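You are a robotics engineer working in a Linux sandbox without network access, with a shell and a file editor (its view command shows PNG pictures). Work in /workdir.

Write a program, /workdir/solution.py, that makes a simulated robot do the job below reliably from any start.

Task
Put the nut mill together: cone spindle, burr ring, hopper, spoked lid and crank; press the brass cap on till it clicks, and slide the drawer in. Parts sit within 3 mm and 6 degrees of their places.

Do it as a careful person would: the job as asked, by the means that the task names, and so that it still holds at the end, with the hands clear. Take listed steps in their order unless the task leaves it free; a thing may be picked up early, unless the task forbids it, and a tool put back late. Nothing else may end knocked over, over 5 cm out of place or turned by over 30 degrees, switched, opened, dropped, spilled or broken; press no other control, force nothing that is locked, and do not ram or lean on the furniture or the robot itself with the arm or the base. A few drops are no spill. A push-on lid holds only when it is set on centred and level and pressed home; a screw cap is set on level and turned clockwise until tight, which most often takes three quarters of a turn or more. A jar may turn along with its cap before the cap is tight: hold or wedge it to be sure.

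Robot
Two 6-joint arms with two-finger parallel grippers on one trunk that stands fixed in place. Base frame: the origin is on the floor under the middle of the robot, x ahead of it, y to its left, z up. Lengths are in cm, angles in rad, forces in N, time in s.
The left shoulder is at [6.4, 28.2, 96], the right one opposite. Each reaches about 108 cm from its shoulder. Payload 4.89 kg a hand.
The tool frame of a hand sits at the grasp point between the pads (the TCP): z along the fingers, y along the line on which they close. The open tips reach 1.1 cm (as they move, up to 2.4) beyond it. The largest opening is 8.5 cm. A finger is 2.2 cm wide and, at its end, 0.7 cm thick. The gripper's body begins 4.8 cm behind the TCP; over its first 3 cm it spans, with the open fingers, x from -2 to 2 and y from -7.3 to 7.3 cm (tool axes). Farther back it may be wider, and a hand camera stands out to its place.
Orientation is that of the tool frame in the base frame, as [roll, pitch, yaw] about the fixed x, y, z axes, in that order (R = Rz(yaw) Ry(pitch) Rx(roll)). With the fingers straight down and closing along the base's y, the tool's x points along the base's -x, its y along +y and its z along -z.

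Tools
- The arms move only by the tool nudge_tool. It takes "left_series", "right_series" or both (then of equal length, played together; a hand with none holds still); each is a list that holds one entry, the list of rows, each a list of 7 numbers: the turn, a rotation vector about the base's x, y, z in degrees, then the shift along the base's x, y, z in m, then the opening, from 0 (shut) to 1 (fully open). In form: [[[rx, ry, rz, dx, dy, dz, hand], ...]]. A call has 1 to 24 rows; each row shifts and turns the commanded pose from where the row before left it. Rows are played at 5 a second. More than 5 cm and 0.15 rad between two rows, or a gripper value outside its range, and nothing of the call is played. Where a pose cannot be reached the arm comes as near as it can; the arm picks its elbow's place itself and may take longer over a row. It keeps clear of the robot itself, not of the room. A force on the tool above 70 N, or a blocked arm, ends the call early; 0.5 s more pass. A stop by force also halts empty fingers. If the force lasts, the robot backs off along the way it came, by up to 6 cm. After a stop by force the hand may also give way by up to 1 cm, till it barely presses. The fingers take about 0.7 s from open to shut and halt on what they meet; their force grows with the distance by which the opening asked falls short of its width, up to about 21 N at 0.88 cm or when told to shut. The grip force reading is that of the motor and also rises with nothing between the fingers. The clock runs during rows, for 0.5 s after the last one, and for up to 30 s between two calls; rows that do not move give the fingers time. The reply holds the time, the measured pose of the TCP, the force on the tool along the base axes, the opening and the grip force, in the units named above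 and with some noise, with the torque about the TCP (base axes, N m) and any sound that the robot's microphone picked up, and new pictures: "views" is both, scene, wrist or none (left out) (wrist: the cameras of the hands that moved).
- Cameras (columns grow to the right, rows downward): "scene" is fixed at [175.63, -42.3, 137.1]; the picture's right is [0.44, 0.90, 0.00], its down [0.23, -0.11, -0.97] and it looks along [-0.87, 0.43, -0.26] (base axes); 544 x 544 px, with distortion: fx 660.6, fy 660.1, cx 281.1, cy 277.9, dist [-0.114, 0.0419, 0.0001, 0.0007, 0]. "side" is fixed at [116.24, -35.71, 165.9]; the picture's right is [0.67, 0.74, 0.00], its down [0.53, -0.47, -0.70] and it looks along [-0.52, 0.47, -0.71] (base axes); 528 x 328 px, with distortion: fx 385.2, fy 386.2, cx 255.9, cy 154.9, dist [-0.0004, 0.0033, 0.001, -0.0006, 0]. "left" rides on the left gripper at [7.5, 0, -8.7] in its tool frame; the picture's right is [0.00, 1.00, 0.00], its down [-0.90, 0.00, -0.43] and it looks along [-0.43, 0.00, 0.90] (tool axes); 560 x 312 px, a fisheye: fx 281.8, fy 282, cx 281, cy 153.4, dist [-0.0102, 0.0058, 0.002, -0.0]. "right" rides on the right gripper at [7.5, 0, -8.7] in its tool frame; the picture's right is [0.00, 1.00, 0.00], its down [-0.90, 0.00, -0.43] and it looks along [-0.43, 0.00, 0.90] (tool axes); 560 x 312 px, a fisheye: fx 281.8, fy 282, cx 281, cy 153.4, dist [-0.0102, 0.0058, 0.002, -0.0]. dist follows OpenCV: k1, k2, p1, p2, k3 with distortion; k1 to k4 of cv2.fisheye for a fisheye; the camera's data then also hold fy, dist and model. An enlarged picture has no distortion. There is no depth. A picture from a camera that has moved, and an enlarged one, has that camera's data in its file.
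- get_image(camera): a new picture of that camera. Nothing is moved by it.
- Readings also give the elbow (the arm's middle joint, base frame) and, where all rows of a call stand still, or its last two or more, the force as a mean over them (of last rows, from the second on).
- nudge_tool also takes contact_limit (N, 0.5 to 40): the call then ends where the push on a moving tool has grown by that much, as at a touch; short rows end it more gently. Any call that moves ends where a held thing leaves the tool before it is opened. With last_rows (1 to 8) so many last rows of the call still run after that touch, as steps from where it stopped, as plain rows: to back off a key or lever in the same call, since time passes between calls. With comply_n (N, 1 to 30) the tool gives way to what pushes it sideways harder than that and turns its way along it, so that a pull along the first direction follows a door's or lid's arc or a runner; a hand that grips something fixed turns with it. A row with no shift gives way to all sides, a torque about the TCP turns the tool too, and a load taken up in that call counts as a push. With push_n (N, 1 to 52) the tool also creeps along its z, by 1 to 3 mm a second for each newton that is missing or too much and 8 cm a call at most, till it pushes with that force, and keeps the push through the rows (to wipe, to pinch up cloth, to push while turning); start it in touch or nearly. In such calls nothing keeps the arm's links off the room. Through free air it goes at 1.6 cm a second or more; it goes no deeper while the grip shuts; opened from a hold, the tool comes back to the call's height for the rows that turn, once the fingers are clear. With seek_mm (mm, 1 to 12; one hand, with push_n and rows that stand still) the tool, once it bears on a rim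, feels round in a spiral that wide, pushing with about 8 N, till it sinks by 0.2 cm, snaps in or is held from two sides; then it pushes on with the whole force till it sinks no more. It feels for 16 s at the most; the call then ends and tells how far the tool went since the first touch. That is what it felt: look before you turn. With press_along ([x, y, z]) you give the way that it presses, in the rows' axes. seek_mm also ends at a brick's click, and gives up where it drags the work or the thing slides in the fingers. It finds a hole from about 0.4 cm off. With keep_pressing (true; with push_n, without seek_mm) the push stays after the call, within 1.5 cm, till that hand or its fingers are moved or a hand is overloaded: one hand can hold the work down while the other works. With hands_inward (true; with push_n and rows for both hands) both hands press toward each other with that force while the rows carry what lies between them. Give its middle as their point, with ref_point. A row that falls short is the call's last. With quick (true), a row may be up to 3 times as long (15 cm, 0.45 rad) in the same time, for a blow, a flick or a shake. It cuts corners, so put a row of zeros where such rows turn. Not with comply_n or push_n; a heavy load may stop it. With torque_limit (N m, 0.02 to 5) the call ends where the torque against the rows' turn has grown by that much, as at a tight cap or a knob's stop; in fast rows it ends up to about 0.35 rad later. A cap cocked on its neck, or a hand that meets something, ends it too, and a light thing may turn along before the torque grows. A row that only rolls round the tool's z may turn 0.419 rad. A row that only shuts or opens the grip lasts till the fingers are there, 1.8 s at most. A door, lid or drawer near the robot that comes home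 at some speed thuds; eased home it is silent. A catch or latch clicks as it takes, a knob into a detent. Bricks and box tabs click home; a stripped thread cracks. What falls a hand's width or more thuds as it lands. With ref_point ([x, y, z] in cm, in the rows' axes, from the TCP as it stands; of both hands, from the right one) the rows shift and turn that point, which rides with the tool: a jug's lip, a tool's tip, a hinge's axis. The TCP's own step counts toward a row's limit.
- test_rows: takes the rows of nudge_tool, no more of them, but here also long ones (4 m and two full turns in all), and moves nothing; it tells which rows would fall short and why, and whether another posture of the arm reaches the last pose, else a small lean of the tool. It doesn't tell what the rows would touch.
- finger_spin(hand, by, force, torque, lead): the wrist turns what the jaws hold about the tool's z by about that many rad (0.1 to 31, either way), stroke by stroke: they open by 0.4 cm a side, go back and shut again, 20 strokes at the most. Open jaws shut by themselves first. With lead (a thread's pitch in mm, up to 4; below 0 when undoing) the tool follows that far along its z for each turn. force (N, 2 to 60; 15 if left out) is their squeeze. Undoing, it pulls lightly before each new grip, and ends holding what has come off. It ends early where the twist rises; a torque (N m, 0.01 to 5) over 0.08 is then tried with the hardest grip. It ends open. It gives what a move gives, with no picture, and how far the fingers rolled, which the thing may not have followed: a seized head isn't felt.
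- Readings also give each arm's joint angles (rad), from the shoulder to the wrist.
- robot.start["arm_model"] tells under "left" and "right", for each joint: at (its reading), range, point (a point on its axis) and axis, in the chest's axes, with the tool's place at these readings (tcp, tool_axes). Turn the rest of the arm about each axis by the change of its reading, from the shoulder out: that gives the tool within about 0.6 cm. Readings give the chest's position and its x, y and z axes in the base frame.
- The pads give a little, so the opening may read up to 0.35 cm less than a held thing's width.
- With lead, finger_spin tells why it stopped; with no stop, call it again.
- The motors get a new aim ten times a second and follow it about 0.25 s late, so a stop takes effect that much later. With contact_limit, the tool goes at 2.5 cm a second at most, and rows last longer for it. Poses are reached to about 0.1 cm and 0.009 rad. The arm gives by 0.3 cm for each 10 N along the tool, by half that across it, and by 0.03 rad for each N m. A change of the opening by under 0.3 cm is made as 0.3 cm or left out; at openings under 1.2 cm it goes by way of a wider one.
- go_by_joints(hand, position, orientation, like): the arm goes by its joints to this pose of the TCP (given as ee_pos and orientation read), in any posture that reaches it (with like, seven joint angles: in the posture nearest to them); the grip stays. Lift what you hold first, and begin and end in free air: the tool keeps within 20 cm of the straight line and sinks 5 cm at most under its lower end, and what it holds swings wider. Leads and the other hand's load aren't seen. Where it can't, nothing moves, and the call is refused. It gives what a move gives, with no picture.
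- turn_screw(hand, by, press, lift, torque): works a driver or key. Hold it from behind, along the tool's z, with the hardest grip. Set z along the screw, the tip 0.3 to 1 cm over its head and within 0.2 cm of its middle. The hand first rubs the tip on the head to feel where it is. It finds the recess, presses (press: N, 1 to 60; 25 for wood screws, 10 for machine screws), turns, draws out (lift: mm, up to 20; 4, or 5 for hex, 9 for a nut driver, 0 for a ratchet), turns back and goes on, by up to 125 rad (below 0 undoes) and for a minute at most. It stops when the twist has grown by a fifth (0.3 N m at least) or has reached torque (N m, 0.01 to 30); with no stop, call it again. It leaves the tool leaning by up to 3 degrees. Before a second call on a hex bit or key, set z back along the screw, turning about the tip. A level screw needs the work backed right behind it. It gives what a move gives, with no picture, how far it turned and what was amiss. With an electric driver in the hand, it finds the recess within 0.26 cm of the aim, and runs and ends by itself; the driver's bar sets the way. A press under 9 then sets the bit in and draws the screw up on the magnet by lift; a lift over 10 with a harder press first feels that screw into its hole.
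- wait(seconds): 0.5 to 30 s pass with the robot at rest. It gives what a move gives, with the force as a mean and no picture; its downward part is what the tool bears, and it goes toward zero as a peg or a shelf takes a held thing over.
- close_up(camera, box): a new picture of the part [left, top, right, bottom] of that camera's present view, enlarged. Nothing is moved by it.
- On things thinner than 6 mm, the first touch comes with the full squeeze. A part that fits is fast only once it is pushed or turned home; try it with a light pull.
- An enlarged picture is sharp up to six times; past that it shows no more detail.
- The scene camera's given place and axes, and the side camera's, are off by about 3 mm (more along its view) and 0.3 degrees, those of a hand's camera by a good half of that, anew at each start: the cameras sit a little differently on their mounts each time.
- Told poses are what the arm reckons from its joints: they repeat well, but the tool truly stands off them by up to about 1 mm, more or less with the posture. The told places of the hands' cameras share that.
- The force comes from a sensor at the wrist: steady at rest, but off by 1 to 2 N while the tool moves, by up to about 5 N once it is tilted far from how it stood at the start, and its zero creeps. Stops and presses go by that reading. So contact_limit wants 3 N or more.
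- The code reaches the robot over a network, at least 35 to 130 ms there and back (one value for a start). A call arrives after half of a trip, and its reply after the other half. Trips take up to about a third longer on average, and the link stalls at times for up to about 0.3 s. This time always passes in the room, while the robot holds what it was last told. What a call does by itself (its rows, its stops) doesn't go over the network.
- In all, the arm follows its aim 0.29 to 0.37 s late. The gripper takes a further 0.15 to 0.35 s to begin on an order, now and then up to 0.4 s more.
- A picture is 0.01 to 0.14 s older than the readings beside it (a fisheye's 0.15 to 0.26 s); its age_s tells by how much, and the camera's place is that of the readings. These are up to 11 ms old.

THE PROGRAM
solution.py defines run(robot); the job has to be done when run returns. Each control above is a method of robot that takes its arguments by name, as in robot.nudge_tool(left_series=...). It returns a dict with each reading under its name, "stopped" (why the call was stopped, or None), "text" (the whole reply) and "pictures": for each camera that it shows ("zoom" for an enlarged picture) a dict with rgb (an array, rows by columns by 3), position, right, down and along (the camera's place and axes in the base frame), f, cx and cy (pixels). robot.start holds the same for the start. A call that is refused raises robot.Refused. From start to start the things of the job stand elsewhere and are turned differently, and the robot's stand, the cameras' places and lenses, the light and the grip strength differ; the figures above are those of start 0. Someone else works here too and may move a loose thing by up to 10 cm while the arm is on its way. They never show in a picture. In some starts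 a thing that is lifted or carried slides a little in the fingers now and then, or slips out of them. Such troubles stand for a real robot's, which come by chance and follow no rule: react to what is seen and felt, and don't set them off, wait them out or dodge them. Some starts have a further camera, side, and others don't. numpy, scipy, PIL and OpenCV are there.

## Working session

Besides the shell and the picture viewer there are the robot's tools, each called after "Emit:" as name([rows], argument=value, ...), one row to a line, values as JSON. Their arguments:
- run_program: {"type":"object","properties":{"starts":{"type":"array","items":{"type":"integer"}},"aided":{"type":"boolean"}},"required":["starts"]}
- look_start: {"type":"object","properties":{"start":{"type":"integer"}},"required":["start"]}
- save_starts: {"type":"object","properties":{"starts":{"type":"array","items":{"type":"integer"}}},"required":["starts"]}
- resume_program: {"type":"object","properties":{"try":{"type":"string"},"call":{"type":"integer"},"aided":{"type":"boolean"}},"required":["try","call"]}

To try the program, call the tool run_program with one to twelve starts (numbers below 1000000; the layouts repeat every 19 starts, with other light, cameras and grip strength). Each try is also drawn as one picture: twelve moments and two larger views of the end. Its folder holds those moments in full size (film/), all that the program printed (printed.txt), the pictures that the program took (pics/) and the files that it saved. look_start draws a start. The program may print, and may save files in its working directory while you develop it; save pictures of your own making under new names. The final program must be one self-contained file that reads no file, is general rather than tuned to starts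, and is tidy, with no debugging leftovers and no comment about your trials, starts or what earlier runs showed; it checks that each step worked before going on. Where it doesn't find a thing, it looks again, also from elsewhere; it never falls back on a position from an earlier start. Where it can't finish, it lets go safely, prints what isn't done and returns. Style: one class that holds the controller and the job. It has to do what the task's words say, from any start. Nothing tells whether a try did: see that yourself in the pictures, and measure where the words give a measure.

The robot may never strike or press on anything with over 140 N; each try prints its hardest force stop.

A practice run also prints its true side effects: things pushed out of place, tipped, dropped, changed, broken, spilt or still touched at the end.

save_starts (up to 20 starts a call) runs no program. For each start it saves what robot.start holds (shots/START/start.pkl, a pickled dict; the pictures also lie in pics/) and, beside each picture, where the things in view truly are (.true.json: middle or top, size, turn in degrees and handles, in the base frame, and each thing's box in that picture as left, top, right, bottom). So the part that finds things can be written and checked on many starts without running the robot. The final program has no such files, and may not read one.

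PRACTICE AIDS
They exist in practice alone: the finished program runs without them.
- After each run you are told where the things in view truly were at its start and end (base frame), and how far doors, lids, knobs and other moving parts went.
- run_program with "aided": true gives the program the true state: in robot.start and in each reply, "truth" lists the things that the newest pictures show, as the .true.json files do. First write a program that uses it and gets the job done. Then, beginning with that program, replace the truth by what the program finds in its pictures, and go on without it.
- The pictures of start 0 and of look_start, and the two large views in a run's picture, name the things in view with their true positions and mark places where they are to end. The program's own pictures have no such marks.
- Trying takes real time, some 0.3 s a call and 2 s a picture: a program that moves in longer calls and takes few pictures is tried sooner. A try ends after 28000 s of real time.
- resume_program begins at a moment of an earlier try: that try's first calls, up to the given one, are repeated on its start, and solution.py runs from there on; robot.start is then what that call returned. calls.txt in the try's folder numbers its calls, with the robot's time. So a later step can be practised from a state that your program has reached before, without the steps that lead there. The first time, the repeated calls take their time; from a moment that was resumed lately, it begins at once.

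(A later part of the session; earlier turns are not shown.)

```bash
cd /workdir; cat src/c_arm.py; sed -n 1,330p src/d_job.py
```

```text
# ---------------------------------------------------------------- the arm and the hand

ARM_BASE = np.array([6.0, 42.0, 96.0])
UPPER_ARM, FOREARM, WRIST_OFFSET, WRIST_LINK, HAND_LENGTH = 42.5, 39.2, 13.4, 10.0, 24.2
FULL_OPENING = 8.5
CAMERA_TILT = 25.5
CAMERA = shift(7.5, 0, -8.8) @ turn(y=-CAMERA_TILT) @ turn(z=90)


def hand_turn(heading, tilt):
    """Fingers down with the camera toward `heading`, then swung that way by `tilt`."""
    return turn(z=heading) @ turn(y=-tilt) @ turn(x=180)


def tip_reach(opening):
    """How far the fingertips stand out beyond the TCP."""
    return np.sqrt(5.7 ** 2 - (opening / 2 - 0.47) ** 2) - 3.23


def hand_balls(opening):
    """Balls (x, y, z, radius) in the tool frame that fill out the hand."""
    w, tip = opening / 2, tip_reach(opening)
    balls = [(x, w + 0.4, tip - z, 0.45) for x in (-0.7, 0, 0.7) for z in (0.4, 1.1, 1.9, 2.7, 3.5)]
    balls += [(x, w + 0.85, tip - z, 0.65) for x in (-0.35, 0.35) for z in (1.3, 2.4, 3.5)]
    for t in np.linspace(0, 1, 5):
        inner = np.array([w + 0.8, tip - 4.6]) * (1 - t) + np.array([1.3, -7.7]) * t
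        outer = np.array([w + 1.8 + 3.6 * t, tip - 4.3 - 4.2 * t])
        if opening > 4:
            outer[0] -= (w - 2) * t
        balls += [(x, *inner, 0.8) for x in (-1.2, 0, 1.2)] + [(x, *outer, 0.85) for x in (-0.6, 0.6)]
    balls += [(0, 1.9, -6.8, 2.0), (0, 4.3, -7.8, 1.5)]
    balls += [(x, -y, z, r) for x, y, z, r in balls]
    balls += [(0, 0, -6.8, 2.0), (8.0, 0, -9.9, 1.9), (5.3, 0, -11.0, 0.9)]
    return np.array(balls + [(0, 0, -z, 4.6) for z in (12, 15, 19, 23, 27)])


def posture(hand, tools):
    """For a stack of tool poses: the room left to the arm's limits, the bearing of the arm's
    plane, and balls along its wrist and forearm. The room is below zero out of reach."""
    base = ARM_BASE * [1, SIDE[hand], 1]
    x_axis, z_axis = tools[:, :3, 0], tools[:, :3, 2]
    wrist = tools[:, :3, 3] - HAND_LENGTH * z_axis - base
    out = np.maximum(np.hypot(wrist[:, 0], wrist[:, 1]), WRIST_OFFSET)
    swing = np.arctan2(wrist[:, 1], wrist[:, 0]) + SIDE[hand] * np.arcsin(WRIST_OFFSET / out)
    ahead = np.c_[np.cos(swing), np.sin(swing), 0 * swing]
    across = np.cross(UP, ahead)
    link = unit(np.cross(z_axis, across))
    end = wrist - WRIST_LINK * link + SIDE[hand] * WRIST_OFFSET * across
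    span = np.linalg.norm(end, axis=1)
    cos = (UPPER_ARM ** 2 + span ** 2 - FOREARM ** 2) / (2 * UPPER_ARM * span)
    rise = np.arctan2(end[:, 2], (end * ahead).sum(axis=1)) + np.arccos(np.clip(cos, -1, 1))
    elbow = UPPER_ARM * (np.cos(rise)[:, None] * ahead + np.sin(rise)[:, None] * UP)
    roll = np.degrees(np.arccos(np.clip(-(x_axis * link).sum(axis=1), -1, 1)))
    room = np.min([UPPER_ARM + FOREARM - 0.8 - span, span - 24, (171 - roll) / 3,
                   (0.85 - np.abs((z_axis * across).sum(axis=1))) * 40], axis=0)
    joint = wrist - WRIST_LINK * link
    centres = [wrist - link * t for t in (5, 10, 12)] + [(joint + end) / 2, end]
    centres += [end + (elbow - end) * t for t in (0.15, 0.3, 0.5)]
    centres = np.stack(centres, axis=1) + base
    return room, np.degrees(swing), np.concatenate([centres, 0 * centres[..., :1] + 5.2], axis=2)


def carried(tools, balls):
    """The balls' places for a stack of tool poses."""
    centres = balls[:, :3] @ tools[:, :3, :3].transpose(0, 2, 1) + tools[:, None, :3, 3]
    return np.concatenate([centres, 0 * centres[..., :1] + balls[:, 3:]], axis=2)


def winding(hand, tools):
    """The hand's heading, counted on through the range that the wrist can turn."""
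    middle = posture(hand, tools)[1] + 180
    return middle + wrap(bearing(tools[:, :3, 1].T) + 90 - middle)


def between(hand, start, end, fractions):
    """Tool poses along a straight move that turns the way round that the wrist can go."""
    ends = np.array([start, end])
    heading = winding(hand, ends)
    first, last = (turn(z=-h) @ pose for h, pose in zip(heading, ends))
    t = np.array(fractions)[:, None]
    swings = Rotation.from_rotvec((heading[0] + t * (heading[1] - heading[0])) * UP, degrees=True)
    tilts = Rotation.from_rotvec(t * turn_between(first, last), degrees=True)
    tools = np.tile(start, (len(t), 1, 1))
    tools[:, :3, :3] = (swings * tilts).as_matrix() @ first[:3, :3]
    tools[:, :3, 3] += t * (end - start)[:3, 3]
    return tools


def straight(hand, start, end, step=3.0, angle=7.0):
    """The poses of a straight move in steps of at most the given size, without the start."""
    turns = Rotation.from_matrix(between(hand, start, end, np.linspace(0, 1, 9))[:, :3, :3])
    swept = 8 * np.degrees((turns[1:] * turns[:-1].inv()).magnitude().max())
    count = int(max(np.linalg.norm(end[:3, 3] - start[:3, 3]) / step, swept / angle)) + 1
    return between(hand, start, end, np.arange(1, count + 1) / count)


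def raised(pose, *heights):
    return np.array([shift(z=height) @ pose for height in heights])


def way_out(tool):
    """The poses by which the hand leaves a part: back along its fingers, then up."""
    back = tool @ shift(z=-4)
    return [tool, tool @ shift(z=-2), back, shift(z=7 - (back - tool)[2, 3]) @ back]


def cheapest_way(stops, rates, true_cost):
    """The legs of a cheap way from the first of the stops to the second. A leg's cost is guessed
    from the rates per length at its ends and middle, and worked out once it looks worth taking."""
    fit_ones = np.r_[0, 1, 2 + np.argsort(rates[2:])[:300]]
    places, ends = stops[fit_ones], rates[fit_ones]
    middles = rates[cKDTree(stops).query((places[:, None] + places) / 2)[1]]
    lengths = np.linalg.norm(places[:, None] - places, axis=2) + 1
    costs = lengths * (ends[:, None] + middles + ends) / 3
    known = np.zeros(costs.shape, bool)
    while True:
        before, way = dijkstra(costs, indices=0, return_predecessors=True)[1], [1]
        while way[0] > 0:
            way.insert(0, before[way[0]])
        fresh = [leg for leg in zip(way, way[1:]) if not known[leg]]
        if not fresh:
            return list(zip(fit_ones[way], fit_ones[way[1:]]))
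        for i, j in fresh:
            costs[i, j], known[i, j] = true_cost(fit_ones[i], fit_ones[j]) + 1, True
        costs[~known] *= 1.005

# ---------------------------------------------------------------- the job

# width: of the part between the pads. opening: on the way in and out. spots: (bearing in the
# part's frame, ahead, aside) of the grip. height: of the pads' lowest corner. tilts: the cost of
# each tilt of the hand. frame: in which all this is given.
Grip = namedtuple("Grip", "width opening spots height tilts frame", defaults=[np.eye(4)])
# place: in the case's frame. way: out of the seat. depth: how far out it first touches.
# clear: how far out it is free to move sideways. guide: the part it is lined up on.
Seat = namedtuple("Seat", "place yaws way depth clear guide")
Plan = namedtuple("Plan", "hand grip hold goal cost")


def tilts_near(best):
    return {tilt: ((tilt - best) / 22) ** 2 for tilt in (-25, -12, 0, 12, 25, 35, 45, 60)}


def flipped(height):
    return shift(z=height) @ turn(y=180)


ROUND, SQUARE = range(0, 360, 15), range(0, 360, 90)
CENTRED = [(about, 0, 0) for about in ROUND]
CLEAR_OF_LUGS = [(about, 0, 0) for about in ROUND if 40 < about % 180 < 140]
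GRIPS = {
    "case": Grip(3.5, 5.3, [(a, 0, s) for a in (90, 270) for s in (-4.35, 4.35)], 7.5, tilts_near(0)),
    "spindle": Grip(1.2, 3.6, CENTRED, 8.3, tilts_near(25)),
    "ring": Grip(5.15, 7.0, CLEAR_OF_LUGS, 1.35, tilts_near(35)),
    "hopper": Grip(0.35, 2.2, [(a, 0, s) for a in ROUND for s in (-4.78, 4.78)], 4.45, tilts_near(0)),
    "lid": Grip(2.6, 4.4, CENTRED, 1.3, tilts_near(25)),
    "crank": Grip(2.4, 4.0, [(a, 0, 0) for a in ROUND if 40 < a < 320], 0.6, tilts_near(25)),
    "cap": Grip(2.1, 3.8, CENTRED, 0.25, tilts_near(25)),
    "drawer": Grip(7.2, 8.5, [(180, -x, 0) for x in (2.0, 2.8, 3.6)], 1.0, tilts_near(25)),
}
ASTRIDE_KNOB = Grip(3.2, 3.2, [(0, 8.4, 0), (180, -8.4, 0)], 1.2, tilts_near(35))
ON_THE_CAP = Grip(0.0, 0.0, CENTRED, 2.2, tilts_near(0))

# A part that has fallen is turned upright, by way of its side if it is upside down.
STEEP = {tilt: (abs(tilt) / 65) ** 4 for tilt in (-90, -65, -55, -45, -30, 0, 30, 45, 55, 65, 90)}
LYING_SPINDLE = Grip(1.2, 3.6, CENTRED, 5.0, {45: 0.5, 55: 0.0, 65: 0.5, 75: 2.0})
FROM_BELOW = {
    "ring": Grip(5.15, 7.0, CLEAR_OF_LUGS, 0.3, STEEP, flipped(2.4)),
    "hopper": Grip(6.06, 7.8, CENTRED, 4.3, STEEP, flipped(5.5)),
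    "cap": Grip(2.1, 3.8, CENTRED, 0.2, STEEP, flipped(1.82)),
}
ON_ITS_SIDE = {
    "spindle": [turn(y=96.8)], "hopper": [turn(y=66)], "cap": [turn(y=90)],
    "ring": [turn(y=90) @ turn(z=roll) for roll in (0, -35, 35)],
    "crank": [turn(z=90) @ turn(x=80), turn(z=-90) @ turn(x=-80)],
}

SEATS = {
    "spindle": Seat(shift(z=5.13), SQUARE, UP, 1.35, 4.6, "case"),
    "ring": Seat(shift(z=7.3), (0, 180), UP, 1.2, 12.2, "case"),
    "hopper": Seat(shift(z=8.5), ROUND, UP, 1.2, 11.0, "ring"),
    "lid": Seat(shift(z=13.25), ROUND, UP, 5.15, 6.3, "spindle"),
    "crank": Seat(shift(z=16.05), SQUARE, UP, 2.3, 3.4, "spindle"),
    "cap": Seat(shift(z=17.52), ROUND, UP, 0.8, 2.0, "spindle"),
    "drawer": Seat(shift(5.2, 0, 1.14), (0,), np.array([1.0, 0, 0]), 5.9, 6.4, "case"),
}
IN_THE_BLOCK = shift(z=0.5)
DRAWER_HOME = shift(0.6, 0, 0.97)
DRAWER_LANE = np.array([(x, y, z) for x in np.arange(7, 20.1, 1) for y in np.arange(-5, 5.1, 1)
                        for z in (1, 3) if x < 18.1 or z > 2 > abs(y)])

YAWS = {"case": range(0, 180, 5), "hopper": [0], "lid": range(0, 120, 6), "drawer": range(0, 360, 4),
        "crank": range(0, 360, 4), "block": range(0, 90, 6), "ring": range(0, 180, 15), "cap": [0]}
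SURVEY_PLACES = {"left": ((1, 42), (5, 26), (-4, 10)), "right": ((-2, -28), (3, -12), (-0.5, 4))}
RISK_ALLOWED = 7.0
SURELY_THERE = 0.63
SETBACKS_ALLOWED = 12


def hold_for(grip, spot, tilt):
    """The tool's pose in the part's frame."""
    about, ahead, aside = spot
    tip, turned = tip_reach(grip.width), hand_turn(0, tilt)
    bite = apply(turned, (np.interp(tilt, (-60, -40, -25, 25, 40, 60), (0, 1, 1, -1, -1, 0)) / 2,
                          0, tip - 0.3))
    lowest = apply(turned, [(-1.1, 0, tip), (1.1, 0, tip)])[:, 2].min()
    return grip.frame @ turn(z=about) @ shift(ahead - bite[0], aside, grip.height - lowest) @ turned


def holds_on(grip, pose):
    """All holds of a grip, each drawn up a little if a fingertip would meet the counter."""
    holds = np.array([hold_for(grip, spot, tilt) for spot in grip.spots for tilt in grip.tilts])
    tips = [(x, y * (grip.width / 2 + 0.7), tip_reach(grip.width), 0) for x in (-1.1, 1.1) for y in (-1, 1)]
    lowest = carried(pose @ holds, np.array(tips))[..., 2].min(axis=1)
    holds[:, :3, 3] += np.outer(np.clip(COUNTER + 0.12 - lowest, 0, 0.5), pose[2, :3])
    return holds


def rests(name):
    """The ways in which a part can lie, each with the yaws that tell apart how it is turned."""
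    ways = [(turn(), YAWS[name])] if name in YAWS else []
    ways += [(turn(y=180), YAWS[name])] if name in FROM_BELOW else []
    ways += [(turned, range(0, 360, 6)) for turned in ON_ITS_SIDE.get(name, [])]
    return [(laid(SHAPES[name], turned), yaws) for turned, yaws in ways]


def overlap(body, others, gap=0.0):
    """Whether the (model, pose) body comes nearer than `gap` to one of the others."""
    return any(distance(*a, apply(b[1], b[0].edges[:, :3]), gap).min() < gap
               for other in others for a, b in ((body, other), (other, body)))


class Setback(Exception):
    """A step went wrong and has to be tried again."""


class MillAssembler:
    def __init__(self, robot):
        self.robot = robot
        self.readings = dict(robot.start)
        self.heard = ""
        self.hand = "right"
        self.aim = self.tool()
        self.opening = FULL_OPENING
        self.camera_error = {}
        self.parts = {}
        self.clutter = cKDTree(np.zeros((1, 3)))
        self.work_area = None
        self.mounted = []
        self.disturbed = set()
        self.last_seen = {}
        self.tried = {}
        self.drawer_shut = False
        self.held = None
        self.grip = None
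        self.in_hand = np.eye(4)
        self.taken_from = np.eye(4)

    # ------------------------------------------------------------ moving

    def tool(self):
        pose = shift(*self.readings[self.hand + "_ee_pos"])
        angles = self.readings[self.hand + "_orientation"]
        pose[:3, :3] = Rotation.from_euler("xyz", angles).as_matrix()
        return pose

    def finger_gap(self):
        return self.readings[self.hand + "_opening"]

    def play(self, tools, **options):
        """Leads the working hand through the poses. Returns why it was stopped, if it was."""
        while len(tools):
            tools = [*straight(self.hand, self.aim, tools[0], 4.5, 8.0), *tools[1:]]
            batch, tools = tools[:24], tools[24:]
            rows = [[*turn_between(a, b), *(b - a)[:3, 3] / 100, self.opening / FULL_OPENING]
                    for a, b in zip([self.aim, *batch], batch)]
            series = {self.hand + "_series": [np.array(rows).tolist()]}
            reply = self.robot.nudge_tool(**series, views="none", **options)
            self.readings.update(reply)
            self.heard += str(reply.get("heard", ""))
            self.aim, stopped = batch[-1], reply["stopped"]
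            self.keep_track(batch, stopped)
            if self.held and (self.finger_gap() < 0.12 or "left the tool" in str(stopped)):
                name, self.held = self.held, None
                del self.parts[name]
                raise Setback(f"the {name} slipped out of the fingers")
            if stopped or np.linalg.norm((self.aim - batch[-1])[:3, 3]) > 3:
                return stopped or "the arm fell short"
        return None

    def keep_track(self, tools, stopped):
        """Draws the aim toward the measured pose. The arm comes to rest a little off each time,
        so one reading is only half believed."""
        now = self.tool()
        if stopped:
            self.aim = min(tools, key=lambda tool: np.linalg.norm(tool[:3, 3] - now[:3, 3]))
        off = now[:3, 3] - self.aim[:3, 3]
        share = 0.5 if np.linalg.norm(off) < 0.4 else 1.0
        place = self.aim[:3, 3] + share * off
        self.aim = turn(*share * turn_between(self.aim, now)) @ self.aim
        self.aim[:3, 3] = place

    def move(self, goal, step=1.5):
        return self.play([*straight(self.hand, self.aim, goal, step), goal])

    def feel(self, goal, step=0.1, limit=4.0):
        """A slow move that ends at a touch."""
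        return self.play(straight(self.hand, self.aim, goal, step), contact_limit=limit)

    def ease(self, goal, step=0.5):
        """A slow move on which nothing should be met."""
        if self.feel(goal, step, limit=6.0):
            raise Setback("the hand met something")

    def set_fingers(self, opening):
        self.opening = opening
        self.play([self.aim] * 4)

    def bodies(self, *without):
        return [(SHAPES[name], pose) for name, pose in self.parts.items() if name not in without]

    def clearance(self, hand, tools, balls, bodies, margin):
        """For each tool pose: the room to the arm's limits, the gap to each of the bodies and
        lastly to the counter, and each ball's gap to the clutter."""
        room, _, arm = posture(hand, tools)
        balls = np.concatenate([carried(tools, balls), arm], axis=1)
        centres, radii = balls[..., :3], balls[..., 3]
        gaps = [distance(*body, centres, radii.ravel() + margin) for body in bodies]
        gaps = (np.array(gaps + [centres[..., 2] - COUNTER]) - radii).min(axis=2)
        return room, gaps, self.clutter.query(centres, distance_upper_bound=8)[0] - radii

    def risk(self, hand, tools, balls, bodies, margin=1.5):
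        """For each tool pose, a cost for coming near things and limits; infinite past them."""
        fine, costs = posture(hand, tools)[0] >= 0, np.full(len(tools), np.inf)
        room, gaps, loose = self.clearance(hand, tools[fine], balls, bodies, margin)
        cost = (np.maximum(1 - gaps / margin, 0) ** 2).sum(axis=0)
        crowding = np.maximum(1 - loose / (margin + 0.5), 0) ** 2
        cost += 6 * crowding.max(axis=1) + 0.1 * crowding.sum(axis=1)
        cost += 2 * np.maximum(1 - room / 4, 0) ** 2
        costs[fine] = np.where(gaps.min(axis=0) < 0, np.inf, cost)
        return costs

    def room_around(self, points, names):
        gaps = [distance(SHAPES[name], self.parts[name], points, 3) for name in names]
        return np.min(gaps + [self.clutter.query(points)[0]], axis=0)

    def hazard(self, name, points):
        """How bad a place it is for the part to come down under each of the points: on other
        things, behind the case, or outside the area that the parts show to be counter."""
        ground = points * [1, 1, 0] + (COUNTER + 0.5) * UP
        inside = np.array([cv2.pointPolygonTest(self.work_area, p[:2], True) for p in ground])
        room = self.room_around(ground, set(self.parts) - {name}) - radius_of(SHAPES[name])
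        behind = ground[:, 0] - self.parts["case"][0, 3]
        return (2 * np.maximum(1 - inside / 5, 0) ** 2 + 2 * np.clip(1 - room / 4, 0, 1)
                + np.maximum(behind / 8, 0) ** 2)

    def strain(self, tools):
        """The cost of passing through each tool pose, and its gap to the nearest thing."""
        balls, fall = hand_balls(self.finger_gap()), 0.0
        if self.held:
            load = np.pad(apply(self.in_hand, skin(SHAPES[self.held])), ((0, 0), (0, 1)))
            balls, load = np.vstack([balls, load]), carried(tools, load)[..., :3]
            height = np.maximum(load[..., 2].min(axis=1) - COUNTER, 0)
            fall = height / 6 + (1 + height / 10) * self.hazard(self.held, load.mean(axis=1))
        room, gaps, loose = self.clearance(self.hand, tools, balls, self.bodies(self.held), 2.5)
        gap = np.min([*gaps[:-1], 2 * gaps[-1], loose.min(axis=1) - 0.5], axis=0)
        limits = 3 * np.maximum(1 - room / 3, 0) ** 2 + 500 * (room < 0)
        return 1 + fall + limits + 8 * np.maximum(2.5 - gap, 0) ** 3, gap

    def route(self, goal):
        """A short way to the goal that is clear of everything, and low if there is a load."""
        hand, start = self.hand, self.aim
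        direct = straight(hand, start, goal)
        if self.strain(direct)[0].max() < 2:
            return direct
        ends = np.array([start[:3, 3], goal[:3, 3]])
        middle = ends.mean(axis=0)
        mill = self.parts["case"][:3, 3] if "case" in self.parts else middle
        rings = [mill + compass(*ring) for ring in ((4, 120), (11, 45), (16, 40), (22, 36))]
        places = np.vstack([ends, ends - [5, 0, 0], middle, middle + compass(10, 90), *rings,
                            (56, 25 * SIDE[hand], 0)])
        levels = [ends[:, 2].max(), *(ends[:, 2].min() + np.array([0, 4, 9, 16, 25]))]
        turns = between(hand, start, goal, (0, 0.5, 1))
        if not self.held and np.ptp(winding(hand, turns)) > 90:
            turns[1] = hand_turn(winding(hand, turns)[1], 0)
        stops = np.array([start, goal] + [shift(*([x, y, z] - tool[:3, 3])) @ tool for tool in turns
                                          for x, y, _ in places for z in levels])
        turned = np.r_[0, 1, np.repeat((0, 0.5, 1), len(places) * len(levels))]
        steps = np.c_[stops[:, :3, 3] / 3, turned * len(straight(hand, start, goal, 999))]
        legs = cheapest_way(steps, self.strain(stops)[0],
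                            lambda i, j: self.strain(straight(hand, stops[i], stops[j]))[0].sum())
        return np.concatenate([straight(hand, stops[i], stops[j]) for i, j in legs])

    def travel(self, goal):
        """Follows a route to the goal; slowly and by feel where it comes near something."""
        route = self.route(goal)
        if posture(self.hand, route)[0][2:].min(initial=0) < -1:
            raise Setback("there is no way within the arm's reach")
        near = self.strain(route)[1] < 1.2
        near[1:] |= near[:-1].copy()
        for part in np.split(np.arange(len(route)), np.flatnonzero(np.diff(near)) + 1):
            tools, caution = [*route[part], route[part[-1]]], {}
            if near[part[0]]:
                legs = zip([self.aim, *tools], tools)
                tools = np.concatenate([straight(self.hand, *leg, 0.5, 3) for leg in legs])
                caution = {"contact_limit": 8.0}
            if self.play(tools, **caution):
                raise Setback("the arm was stopped on its way")

    def park(self):
        self.travel(shift(38, 48 * SIDE[self.hand], 124) @ hand_turn(180, 0))

    def use(self, hand):
        """Makes this the working hand, with the other one out of its way."""
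        if hand != self.hand:
            self.park()
            self.hand = hand
            self.aim = self.tool()
            self.opening = min(self.finger_gap(), FULL_OPENING)

    # ------------------------------------------------------------ looking

    def picture(self, frame):
        """An enlarged view of that box of the working hand's camera."""
        self.readings.update(self.robot.close_up(camera=self.hand, box=frame))
        picture, tool = self.readings["pictures"]["zoom"], self.tool()
        camera = tool @ self.camera_error.get(self.hand, np.eye(4)) @ CAMERA
        axes = np.c_[picture["right"], picture["down"], picture["along"]]
        camera[:3, :3] = Rotation.from_matrix(axes).as_matrix()
        if self.held:
            self.parts[self.held] = tool @ self.in_hand
        return make_view(picture, camera, carried(tool[None], hand_balls(self.finger_gap()))[0])

    def zoom(self, points):
        """An enlarged view of the points, placed by a rough model of the fisheye."""
        lens = self.robot.start["pictures"][self.hand]
        size = np.array(lens["rgb"].shape[1::-1])
        local = apply(inverse(self.tool() @ CAMERA), points)
        angle = np.arctan2(np.linalg.norm(local[:, :2], axis=1), local[:, 2])
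        pixels = [lens["cx"], lens["cy"]] + lens["f"] * angle[:, None] * unit(local[:, :2])
        low, high = np.clip([pixels.min(axis=0), pixels.max(axis=0)], 0, size)
        half = np.clip(0.5 * (high - low).max() + 12, 47, size.min() / 2)
        middle = np.clip((low + high) / 2, half, size - half)
        return self.picture([int(round(v)) for v in (*(middle - half), *(middle + half))])

    def view_of(self, name):
        return self.zoom(apply(self.parts[name], SHAPES[name].edges[:, :3]))

    def calibrate(self):
        """Finds how far the camera is off its told place, from how it sees the fingers."""
        errors = []
        for opening in (2.0, 3.0, 4.2):
            self.set_fingers(opening)
            model, tool = pads(self.finger_gap(), tip_reach(self.finger_gap())), self.tool()
            view = self.zoom(apply(tool, model.edges[:, :3]))._replace(balls=np.zeros((0, 4)))
            found = fit(model, tool, [view], (0.18, 0.18, 0.18, 0, 0, 0))
            errors.append((inverse(found.pose) @ tool)[:3, 3] * (found.support > 0.5))
```

```bash
cd /workdir; sed -n 330,680p src/d_job.py
```

```text
            errors.append((inverse(found.pose) @ tool)[:3, 3] * (found.support > 0.5))
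        self.camera_error[self.hand] = shift(*np.median(errors, axis=0))

    def survey(self):
        """Overlapping views from above, with one hand after the other."""
        views = []
        for hand in sorted(SIDE, key=lambda hand: hand == self.hand):
            self.use(hand)
            places = SURVEY_PLACES[hand]
            for x, heading, tilt in ((52, 60, 25.5), (67, 60, 25.5), (82, 55, 25.5), (94, 30, 35)):
                places = places[::-1]
                for dx, y in places:
                    turned = hand_turn(-SIDE[hand] * heading, tilt)
                    tool = shift(x + dx, y, COUNTER + 40) @ turned @ shift(*-CAMERA[:3, 3])
                    if posture(hand, tool[None])[0][0] > 0:
                        self.travel(tool)
                        if hand not in self.camera_error:
                            self.calibrate()
                        if self.opening < FULL_OPENING:
                            self.set_fingers(FULL_OPENING)
                        views.append(self.picture([128, 0, 434, 306]))
        return views

    def take_stock(self):
        """Finds the case, the loose parts and whatever else stands on the counter."""
        views = self.survey()
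        self.last_seen.update(self.parts)

        def refined(name, pose):
            spread = 0.2, 0.2, 0, 0, 0, 3
            return fit(SHAPES[name], pose, nearest(views, pose), spread, None, self.bodies(name))

        layer = fuser([flatten(view, []) for view in views])
        case = search(layer, SHAPES["case"], np.eye(4), YAWS["case"], 1)[0]
        if self.mounted:
            before = self.parts["case"]
            case = case @ turn(z=90 * round(bearing((inverse(case) @ before)[:3, 0]) / 90))
        self.parts = {name: case @ inverse(before) @ self.parts[name] for name in self.mounted}
        self.parts["case"] = case
        self.shift_mill(refined("case", case).pose @ inverse(case))

        flat_views = [flatten(view, self.bodies()) for view in views]
        layer = fuser(flat_views)
        for name in YAWS:
            if name not in self.parts and name not in self.disturbed:
                for pose in search(layer, SHAPES[name], np.eye(4), YAWS[name]):
                    found = refined(name, pose)
                    if found.support > 0.58 and not overlap((SHAPES[name], pose), self.bodies()):
                        self.parts[name] = found.pose
                        break
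        if "block" in self.parts and "spindle" not in self.disturbed:
            self.parts.setdefault("spindle", self.parts["block"] @ IN_THE_BLOCK)
        if self.work_area is None:
            points = [apply(pose, skin(model))[:, :2] for model, pose in self.bodies()]
            self.work_area = cv2.convexHull(np.float32(np.vstack(points)))
        points = raised_points(flat_views, layer)
        self.map_clutter(points)
        for name in SEATS:
            if name not in self.parts:
                self.find_lost(name, views, layer)
                self.map_clutter(points)

    def map_clutter(self, points):
        """What stands up from the counter and is not a known part is taken to be solid."""
        for model, pose in self.bodies():
            points = points[solid_distance(bounds(model), apply(inverse(pose), points)) > 1.5]
        columns = np.vstack([solid_things(points) - drop * UP for drop in range(13)])
        self.clutter = cKDTree(np.unique(columns[columns[:, 2] > COUNTER], axis=0))

    def match(self, name, pose, views, spread):
        """Fits a part that may lie in any way. Its colours count toward the support."""
        model, others = SHAPES[name], self.bodies(name)
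        frame = shift(*apply(pose, middle_of(model))) @ turn(z=bearing(pose[:3, 2]))
        found = fit(model, pose, views, spread, frame, others)
        if overlap((model, found.pose), others, -0.4):
            return Fit(found.pose, 0.0)
        paint = paint_likeness(model, found.pose, views, others) or 0.0
        return Fit(found.pose, found.support * (0.6 + 0.4 * paint))

    def find_lost(self, name, views, layer):
        """Looks closely at the places where the part seems likeliest to lie, in any way."""
        model, tried, best = SHAPES[name], [], Fit(np.eye(4), 0.0)
        leads = [pose for rest, yaws in rests(name) for pose in search(layer, model, rest, yaws, 4)]
        if name in self.last_seen:
            leads.append(self.last_seen[name])
        if name == self.next_part():
            leads.append(self.parts["case"] @ SEATS[name].place)
        if name == "spindle" and "block" in self.parts:
            leads.append(self.parts["block"] @ IN_THE_BLOCK)
        leads = [self.match(name, pose, nearest(views, pose), (0.2, 0.2, 0, 0, 0, 3)) for pose in leads]
        for pose, _ in sorted(leads, key=by_support):
            place = apply(pose, middle_of(model))
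            if all(np.linalg.norm((place - other)[:2]) > 2 for other in tried):
                tried.append(place)
                best = min(best, self.examine(name, pose), key=by_support)
                if best.support > 0.72 or len(tried) == 4:
                    break
        if best.support < SURELY_THERE:
            raise Setback(f"the {name} is not to be seen")
        self.parts[name] = best.pose

    def examine(self, name, guess):
        """Fits the part, in all the ways it can lie, to views of that place from several sides."""
        model, others, views = SHAPES[name], self.bodies(name), []
        self.parts[name], place = guess, apply(guess, middle_of(model))
        eyes = np.vstack([place + compass(r, 30) + h * UP for r, h in ((7, 18), (12, 18), (8, 26))])
        eyes = eyes[[unhidden(place[None], eye, others)[0] for eye in eyes]]
        while len(eyes) and len(views) < 3 and self.vantage(eyes, place):
            views.append(self.zoom(place + compass(radius_of(model) + 1.5, 45)))
            eyes = eyes[np.linalg.norm((eyes - views[-1].camera[:3, 3])[:, :2], axis=1) > 9]
        del self.parts[name]
        if not views:
            return Fit(guess, 0.0)
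        seeds = [guess] + [shift(*place[:2], COUNTER) @ turn(z=yaw) @ rest for rest, yaws in rests(name)
                           for yaw in yaws[::max(1, len(yaws) // 12)]]
        rough = sorted((self.match(name, seed, views, (0.6, 0.6, 0.05, 0, 0, 8)) for seed in seeds),
                       key=by_support)
        return min((self.match(name, pose, views, (0.1, 0.1, 0.1, 6, 4, 3)) for pose, _ in rough[:5]),
                   key=by_support)

    def vantage(self, eyes, point):
        """Takes a hand's camera to the handiest of the places, with the point in its view.
        Returns whether one of them can be reached."""
        options = []
        tools = np.array([shift(*eye) @ hand_turn(heading, tilt) @ shift(*-CAMERA[:3, 3])
                          for eye in eyes for heading in ROUND for tilt in (0, 25, 45, 60)])
        seen = unit(np.array([apply(inverse(tool @ CAMERA), point) for tool in tools]))
        off = np.hypot(seen[:, 0] / 0.5, (seen[:, 1] + 0.1) / 0.25)
        tools, off = tools[off < 1], off[off < 1]
        for hand in SIDE:
            balls = np.vstack([hand_balls(FULL_OPENING), hand_balls(self.readings[hand + "_opening"])])
            cost = self.risk(hand, tools, balls + [0, 0, 0, 0.7], self.bodies(), 2.5)
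            swing = winding(hand, tools) - winding(hand, self.aim[None])
            cost += 0.3 * off ** 2 + (np.abs(swing) / 150 if hand == self.hand else 1.5)
            options.append((cost.min(), hand, tools[cost.argmin()]))
        cost, hand, tool = min(options, key=lambda option: option[0])
        if np.isfinite(cost):
            self.use(hand)
            self.travel(tool)
            if self.opening < FULL_OPENING:
                self.set_fingers(FULL_OPENING)
        return np.isfinite(cost)

    def measure(self, name, view, spread, frame=None):
        """Fits a part to the view, starting from where it is thought to be. A loose part that
        does not fit well there is looked for farther off."""
        pose, model, others = self.parts[name], SHAPES[name], self.bodies(name)
        frame = shift(*pose[:3, 3]) if frame is None else frame
        found = fit(model, pose, [view], spread, frame, others)
        if found.support < 0.7 and name not in self.mounted:
            wider = fit(model, pose, [view], 3 * np.array(spread), frame, others)
            found = wider if wider.support > max(found.support + 0.08, 0.7) else found
        if found.support < 0.55:
            self.disturbed.add(name)
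            raise Setback(f"the {name} is not where it was")
        if name == "ring":  # One lug's far edge fits the other edge of the model's nearly as well.
            found = fit(model, found.pose, [view], (0.02, 0.02, 0.02, 0, 0, 18), None, others)
        return found.pose

    def shift_mill(self, motion):
        self.parts.update({part: motion @ self.parts[part] for part in ("case", *self.mounted)})

    def sight_mill(self, name, view, spread, frame=None):
        """Measures a part of the mill. The rest of it is taken to be off by as much."""
        pose = self.measure(name, view, spread, frame)
        motion = pose @ inverse(self.parts[name])
        if name != "case":
            point = (pose if frame is None else frame)[:3, 3]
            motion = shift(*apply(motion, point) - point)
        self.shift_mill(motion)
        self.parts[name] = pose

    def sight_case(self):
        view = self.view_of("case")
        self.sight_mill("case", view, (0.25, 0.25, 0.1, 0, 0, 1.5))
        return view

    def find_front(self):
        """The case looks the same both ways round from above; its label tells the front."""
        eyes = [(x, y, z) for x in (-16, 16) for y in (-5, 0, 5) for z in (24, 28)]
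        if not self.vantage(apply(self.parts["case"], eyes), apply(self.parts["case"], (0, 0, 6))):
            raise Setback("the front of the case is not to be seen")
        view = self.sight_case()
        self.parts["case"] = max((self.parts["case"] @ turn(z=yaw) for yaw in (0, 180)),
                                 key=lambda pose: paint_likeness(SHAPES["case"], pose, [view]))

    # ------------------------------------------------------------ handling

    def plan(self, name, grip, goals, way_in=lambda tool: [tool], later=0.0):
        """The hand, the hold and the goal with the least risk, both here and at the goal.
        Ways that were tried before are liked less.
        way_in: gives the poses that lead to one of the tool. later: a cost for each goal."""
        pose, others = self.parts[name], self.bodies(name)
        shut = hand_balls(grip.width + 0.4)
        both = np.vstack([shut, hand_balls(grip.opening)])
        all_holds = holds_on(grip, pose)
        liking = np.tile(list(grip.tilts.values()), len(grip.spots))

        def worst(hand, ways, balls, bodies):
            return self.risk(hand, np.concatenate(ways), balls, bodies).reshape(len(ways), -1).max(1)

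        options = [(np.inf, Plan(self.hand, grip, np.eye(4), goals[0], np.inf))]
        for hand in SIDE:
            downs = [raised(tool, 0, 2, 4.5, 7) for tool in pose @ all_holds]
            here = worst(hand, downs, both, self.bodies()) + liking
            holds, here = all_holds[np.isfinite(here)], here[np.isfinite(here)]
            if not len(holds):
                continue
            ends = np.concatenate([goal @ holds for goal in goals])
            _, first, same = np.unique(np.round(ends * 50), True, True, axis=0)
            there = worst(hand, [way_in(tool) for tool in ends[first]], shut, others)
            there += worst(hand, [way_out(tool) for tool in ends[first]], both, others)
            cost = there[same].reshape(len(goals), -1) + here + later
            swing = winding(hand, ends).reshape(cost.shape) - winding(hand, pose @ holds)
            way = (ends.reshape(*cost.shape, 4, 4) - pose @ holds) @ [0, 0, -20, 1]
            effort = cost + np.abs(swing) / 150 + np.linalg.norm(way[..., :2], axis=2) / 40
            for heading in self.tried.get((name, hand), []):
                effort += 2 * np.exp(-((winding(hand, pose @ holds) - heading) / 40) ** 2)
            i, j = np.unravel_index(effort.argmin(), cost.shape)
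            options.append((effort[i, j], Plan(hand, grip, holds[j], goals[i], cost[i, j])))
        return min(options, key=lambda option: option[0])[1]

    def reach(self, name, plan):
        """Looks closely at the part and comes down around it."""
        if np.isinf(plan.cost):
            raise Setback(f"no hand can take the {name} to its place")
        self.use(plan.hand)
        heading = winding(plan.hand, self.parts[name] @ plan.hold[None])[0]
        self.tried.setdefault((name, plan.hand), []).append(heading)
        self.set_fingers(plan.grip.opening)
        self.travel(shift(z=7) @ self.parts[name] @ plan.hold)
        self.parts[name] = self.measure(name, self.view_of(name), (0.3, 0.3, 0.05, 0, 0, 3))
        for height in (3, 1.5, 0):
            self.ease(shift(z=height) @ self.parts[name] @ plan.hold)
        self.parts[name] = self.measure(name, self.view_of(name), (0.1, 0.1, 0.05, 0, 0, 1))
        self.ease(self.parts[name] @ plan.hold)

    def grasp(self, name, plan):
        self.reach(name, plan)
        self.grip = plan.grip
        self.set_fingers(0.0)
        if abs(self.finger_gap() - self.grip.width) > min(0.5, 0.7 * self.grip.width):
            self.set_fingers(self.grip.opening)
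            raise Setback(f"the fingers missed the {name}")
        self.disturbed.add(name)
        self.held, self.taken_from = name, self.parts[name]
        self.in_hand = inverse(self.tool()) @ self.taken_from

    def pick_up(self, name, plan):
        """A part that is on the spindle is drawn off it."""
        self.grasp(name, plan)
        x, y, z = (inverse(self.parts["case"] @ SEATS[name].place) @ self.taken_from)[:3, 3]
        on_mill = np.hypot(x, y) < 6 and name != "drawer"
        self.move(shift(z=max(SEATS[name].clear - z, 3) if on_mill else 3) @ self.aim, 0.8)
        self.measure_load()

    def measure_load(self):
        """The part may have shifted in the fingers."""
        self.parts[self.held] = self.tool() @ self.in_hand
        bite = self.tool() @ shift(z=tip_reach(self.finger_gap()) - 0.8)
        pose = self.measure(self.held, self.view_of(self.held), (0.2, 0.12, 0.2, 1, 3, 1.5), bite)
        self.in_hand = inverse(self.tool()) @ pose

    def let_go(self):
        name, self.held = self.held, None
        self.parts[name] = self.tool() @ self.in_hand
        self.set_fingers(self.grip.opening)
        self.withdraw()

    def withdraw(self):
        for tool in way_out(self.aim)[2:]:
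            self.ease(tool)

    def insert(self, goal, out, slack=0.35):
        """Eases the load to the goal, against the direction `out`. Where it catches, it is drawn
        back, measured again and tried a little to one side. Returns whether it got there."""
        across = unit(np.cross(out, (0.1, 1, 0)))
        offsets = [radius * apply(turn(*out * angle), across)
                   for radius in (0.09, 0.18) for angle in (0, 120, 240, 60, 180, 300)]
        for offset in [0 * out, 0 * out, *offsets]:
            tool = shift(*offset) @ goal @ inverse(self.in_hand)
            self.move(shift(*out * ((self.aim - tool)[:3, 3] @ out)) @ tool, 0.2)
            self.feel(shift(*out * -0.25) @ tool)
            if (self.tool() - tool)[:3, 3] @ out < slack:
                return True
            self.move(shift(*out * 0.4) @ self.aim, 0.2)
            self.measure_load()
        return False

    def put_down(self, goal):
        """Brings the load over the goal, and lowers it until it stands on something."""
        self.travel(shift(z=3) @ goal @ inverse(self.in_hand))
        with self.noting_setbacks():
            self.measure_load()
        if self.held:
            self.move(shift(z=2.5) @ goal @ inverse(self.in_hand), 0.5)
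            self.feel(shift(z=-2) @ goal @ inverse(self.in_hand), 0.15)
            self.let_go()

    def plan_relay(self, name):
        """A plan to set a part down on a free spot: upright, or else on its side with its top
        toward the robot, from where it can be turned upright next."""
        model, pose = SHAPES[name], self.parts[name]
        spots = self.parts["case"][:3, 3] + np.vstack([compass(r, 20) for r in (13, 17, 22, 28)])
        cost = self.hazard(name, spots) + np.linalg.norm(spots - pose[:3, 3], axis=1) / 40
        spots = [shift(x, y, COUNTER) for x, y, _ in spots[np.argsort(cost)[:3]]]
        ways = [] if name == "spindle" else [(turn(z=yaw), 0) for yaw in ROUND]
        if lean(pose) > 30:
            ways += [(turn(z=yaw) @ side, 6 + abs(yaw - 180) / 45) for yaw in range(90, 271, 30)
                     for side in ON_ITS_SIDE.get(name, [])]
            if name != "crank" and lean(pose) < 135:
                ways += [(turn(z=yaw - bearing(pose[:3, 2])) @ shift(*-pose[:3, 3]) @ pose,
                          5 + abs(yaw - 180) / 45) for yaw in range(120, 241, 30)]
        grip = LYING_SPINDLE if name == "spindle" else GRIPS[name]
        grip = grip._replace(tilts=STEEP, spots=CENTRED if name == "ring" else grip.spots)
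        if lean(pose) > 135:
            grip = FROM_BELOW[name]
        goals = [spot @ laid(model, turned) for spot in spots for turned, _ in ways]
        return self.plan(name, grip, goals, later=np.array([[c] for _ in spots for _, c in ways]))

    def relay(self, name, plan):
        self.pick_up(name, plan)
        self.put_down(plan.goal)
        found = self.examine(name, self.parts.get(name, plan.goal))
        if found.support < SURELY_THERE:
            raise Setback(f"the {name} did not stay where it was put")
        self.parts[name] = found.pose

    # ------------------------------------------------------------ the steps

    def next_part(self):
        return next((name for name in SEATS if name not in self.mounted), None)

    def foresee(self, changed, steps):
        """The highest risk of the steps if the parts stood as `changed` says."""
        real, cost = self.parts, 0.0
        case = changed.get("case", real["case"])
        for name in steps:
            earlier = list(SEATS)[len(self.mounted):list(SEATS).index(name)]
            self.parts = {**real, **{n: case @ SEATS[n].place for n in earlier}, **changed}
            if "crank" in earlier and "crank" not in changed:
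                del self.parts["crank"]
            cost = max(cost, self.plan_mount(name).cost)
            if name == "drawer":
                self.parts[name] = case @ SEATS[name].place
                cost = max(cost, self.plan_push().cost)
            if cost > RISK_ALLOWED:
                steps.sort(key=lambda step: step != name)
                break
        self.parts = real
        return cost
```

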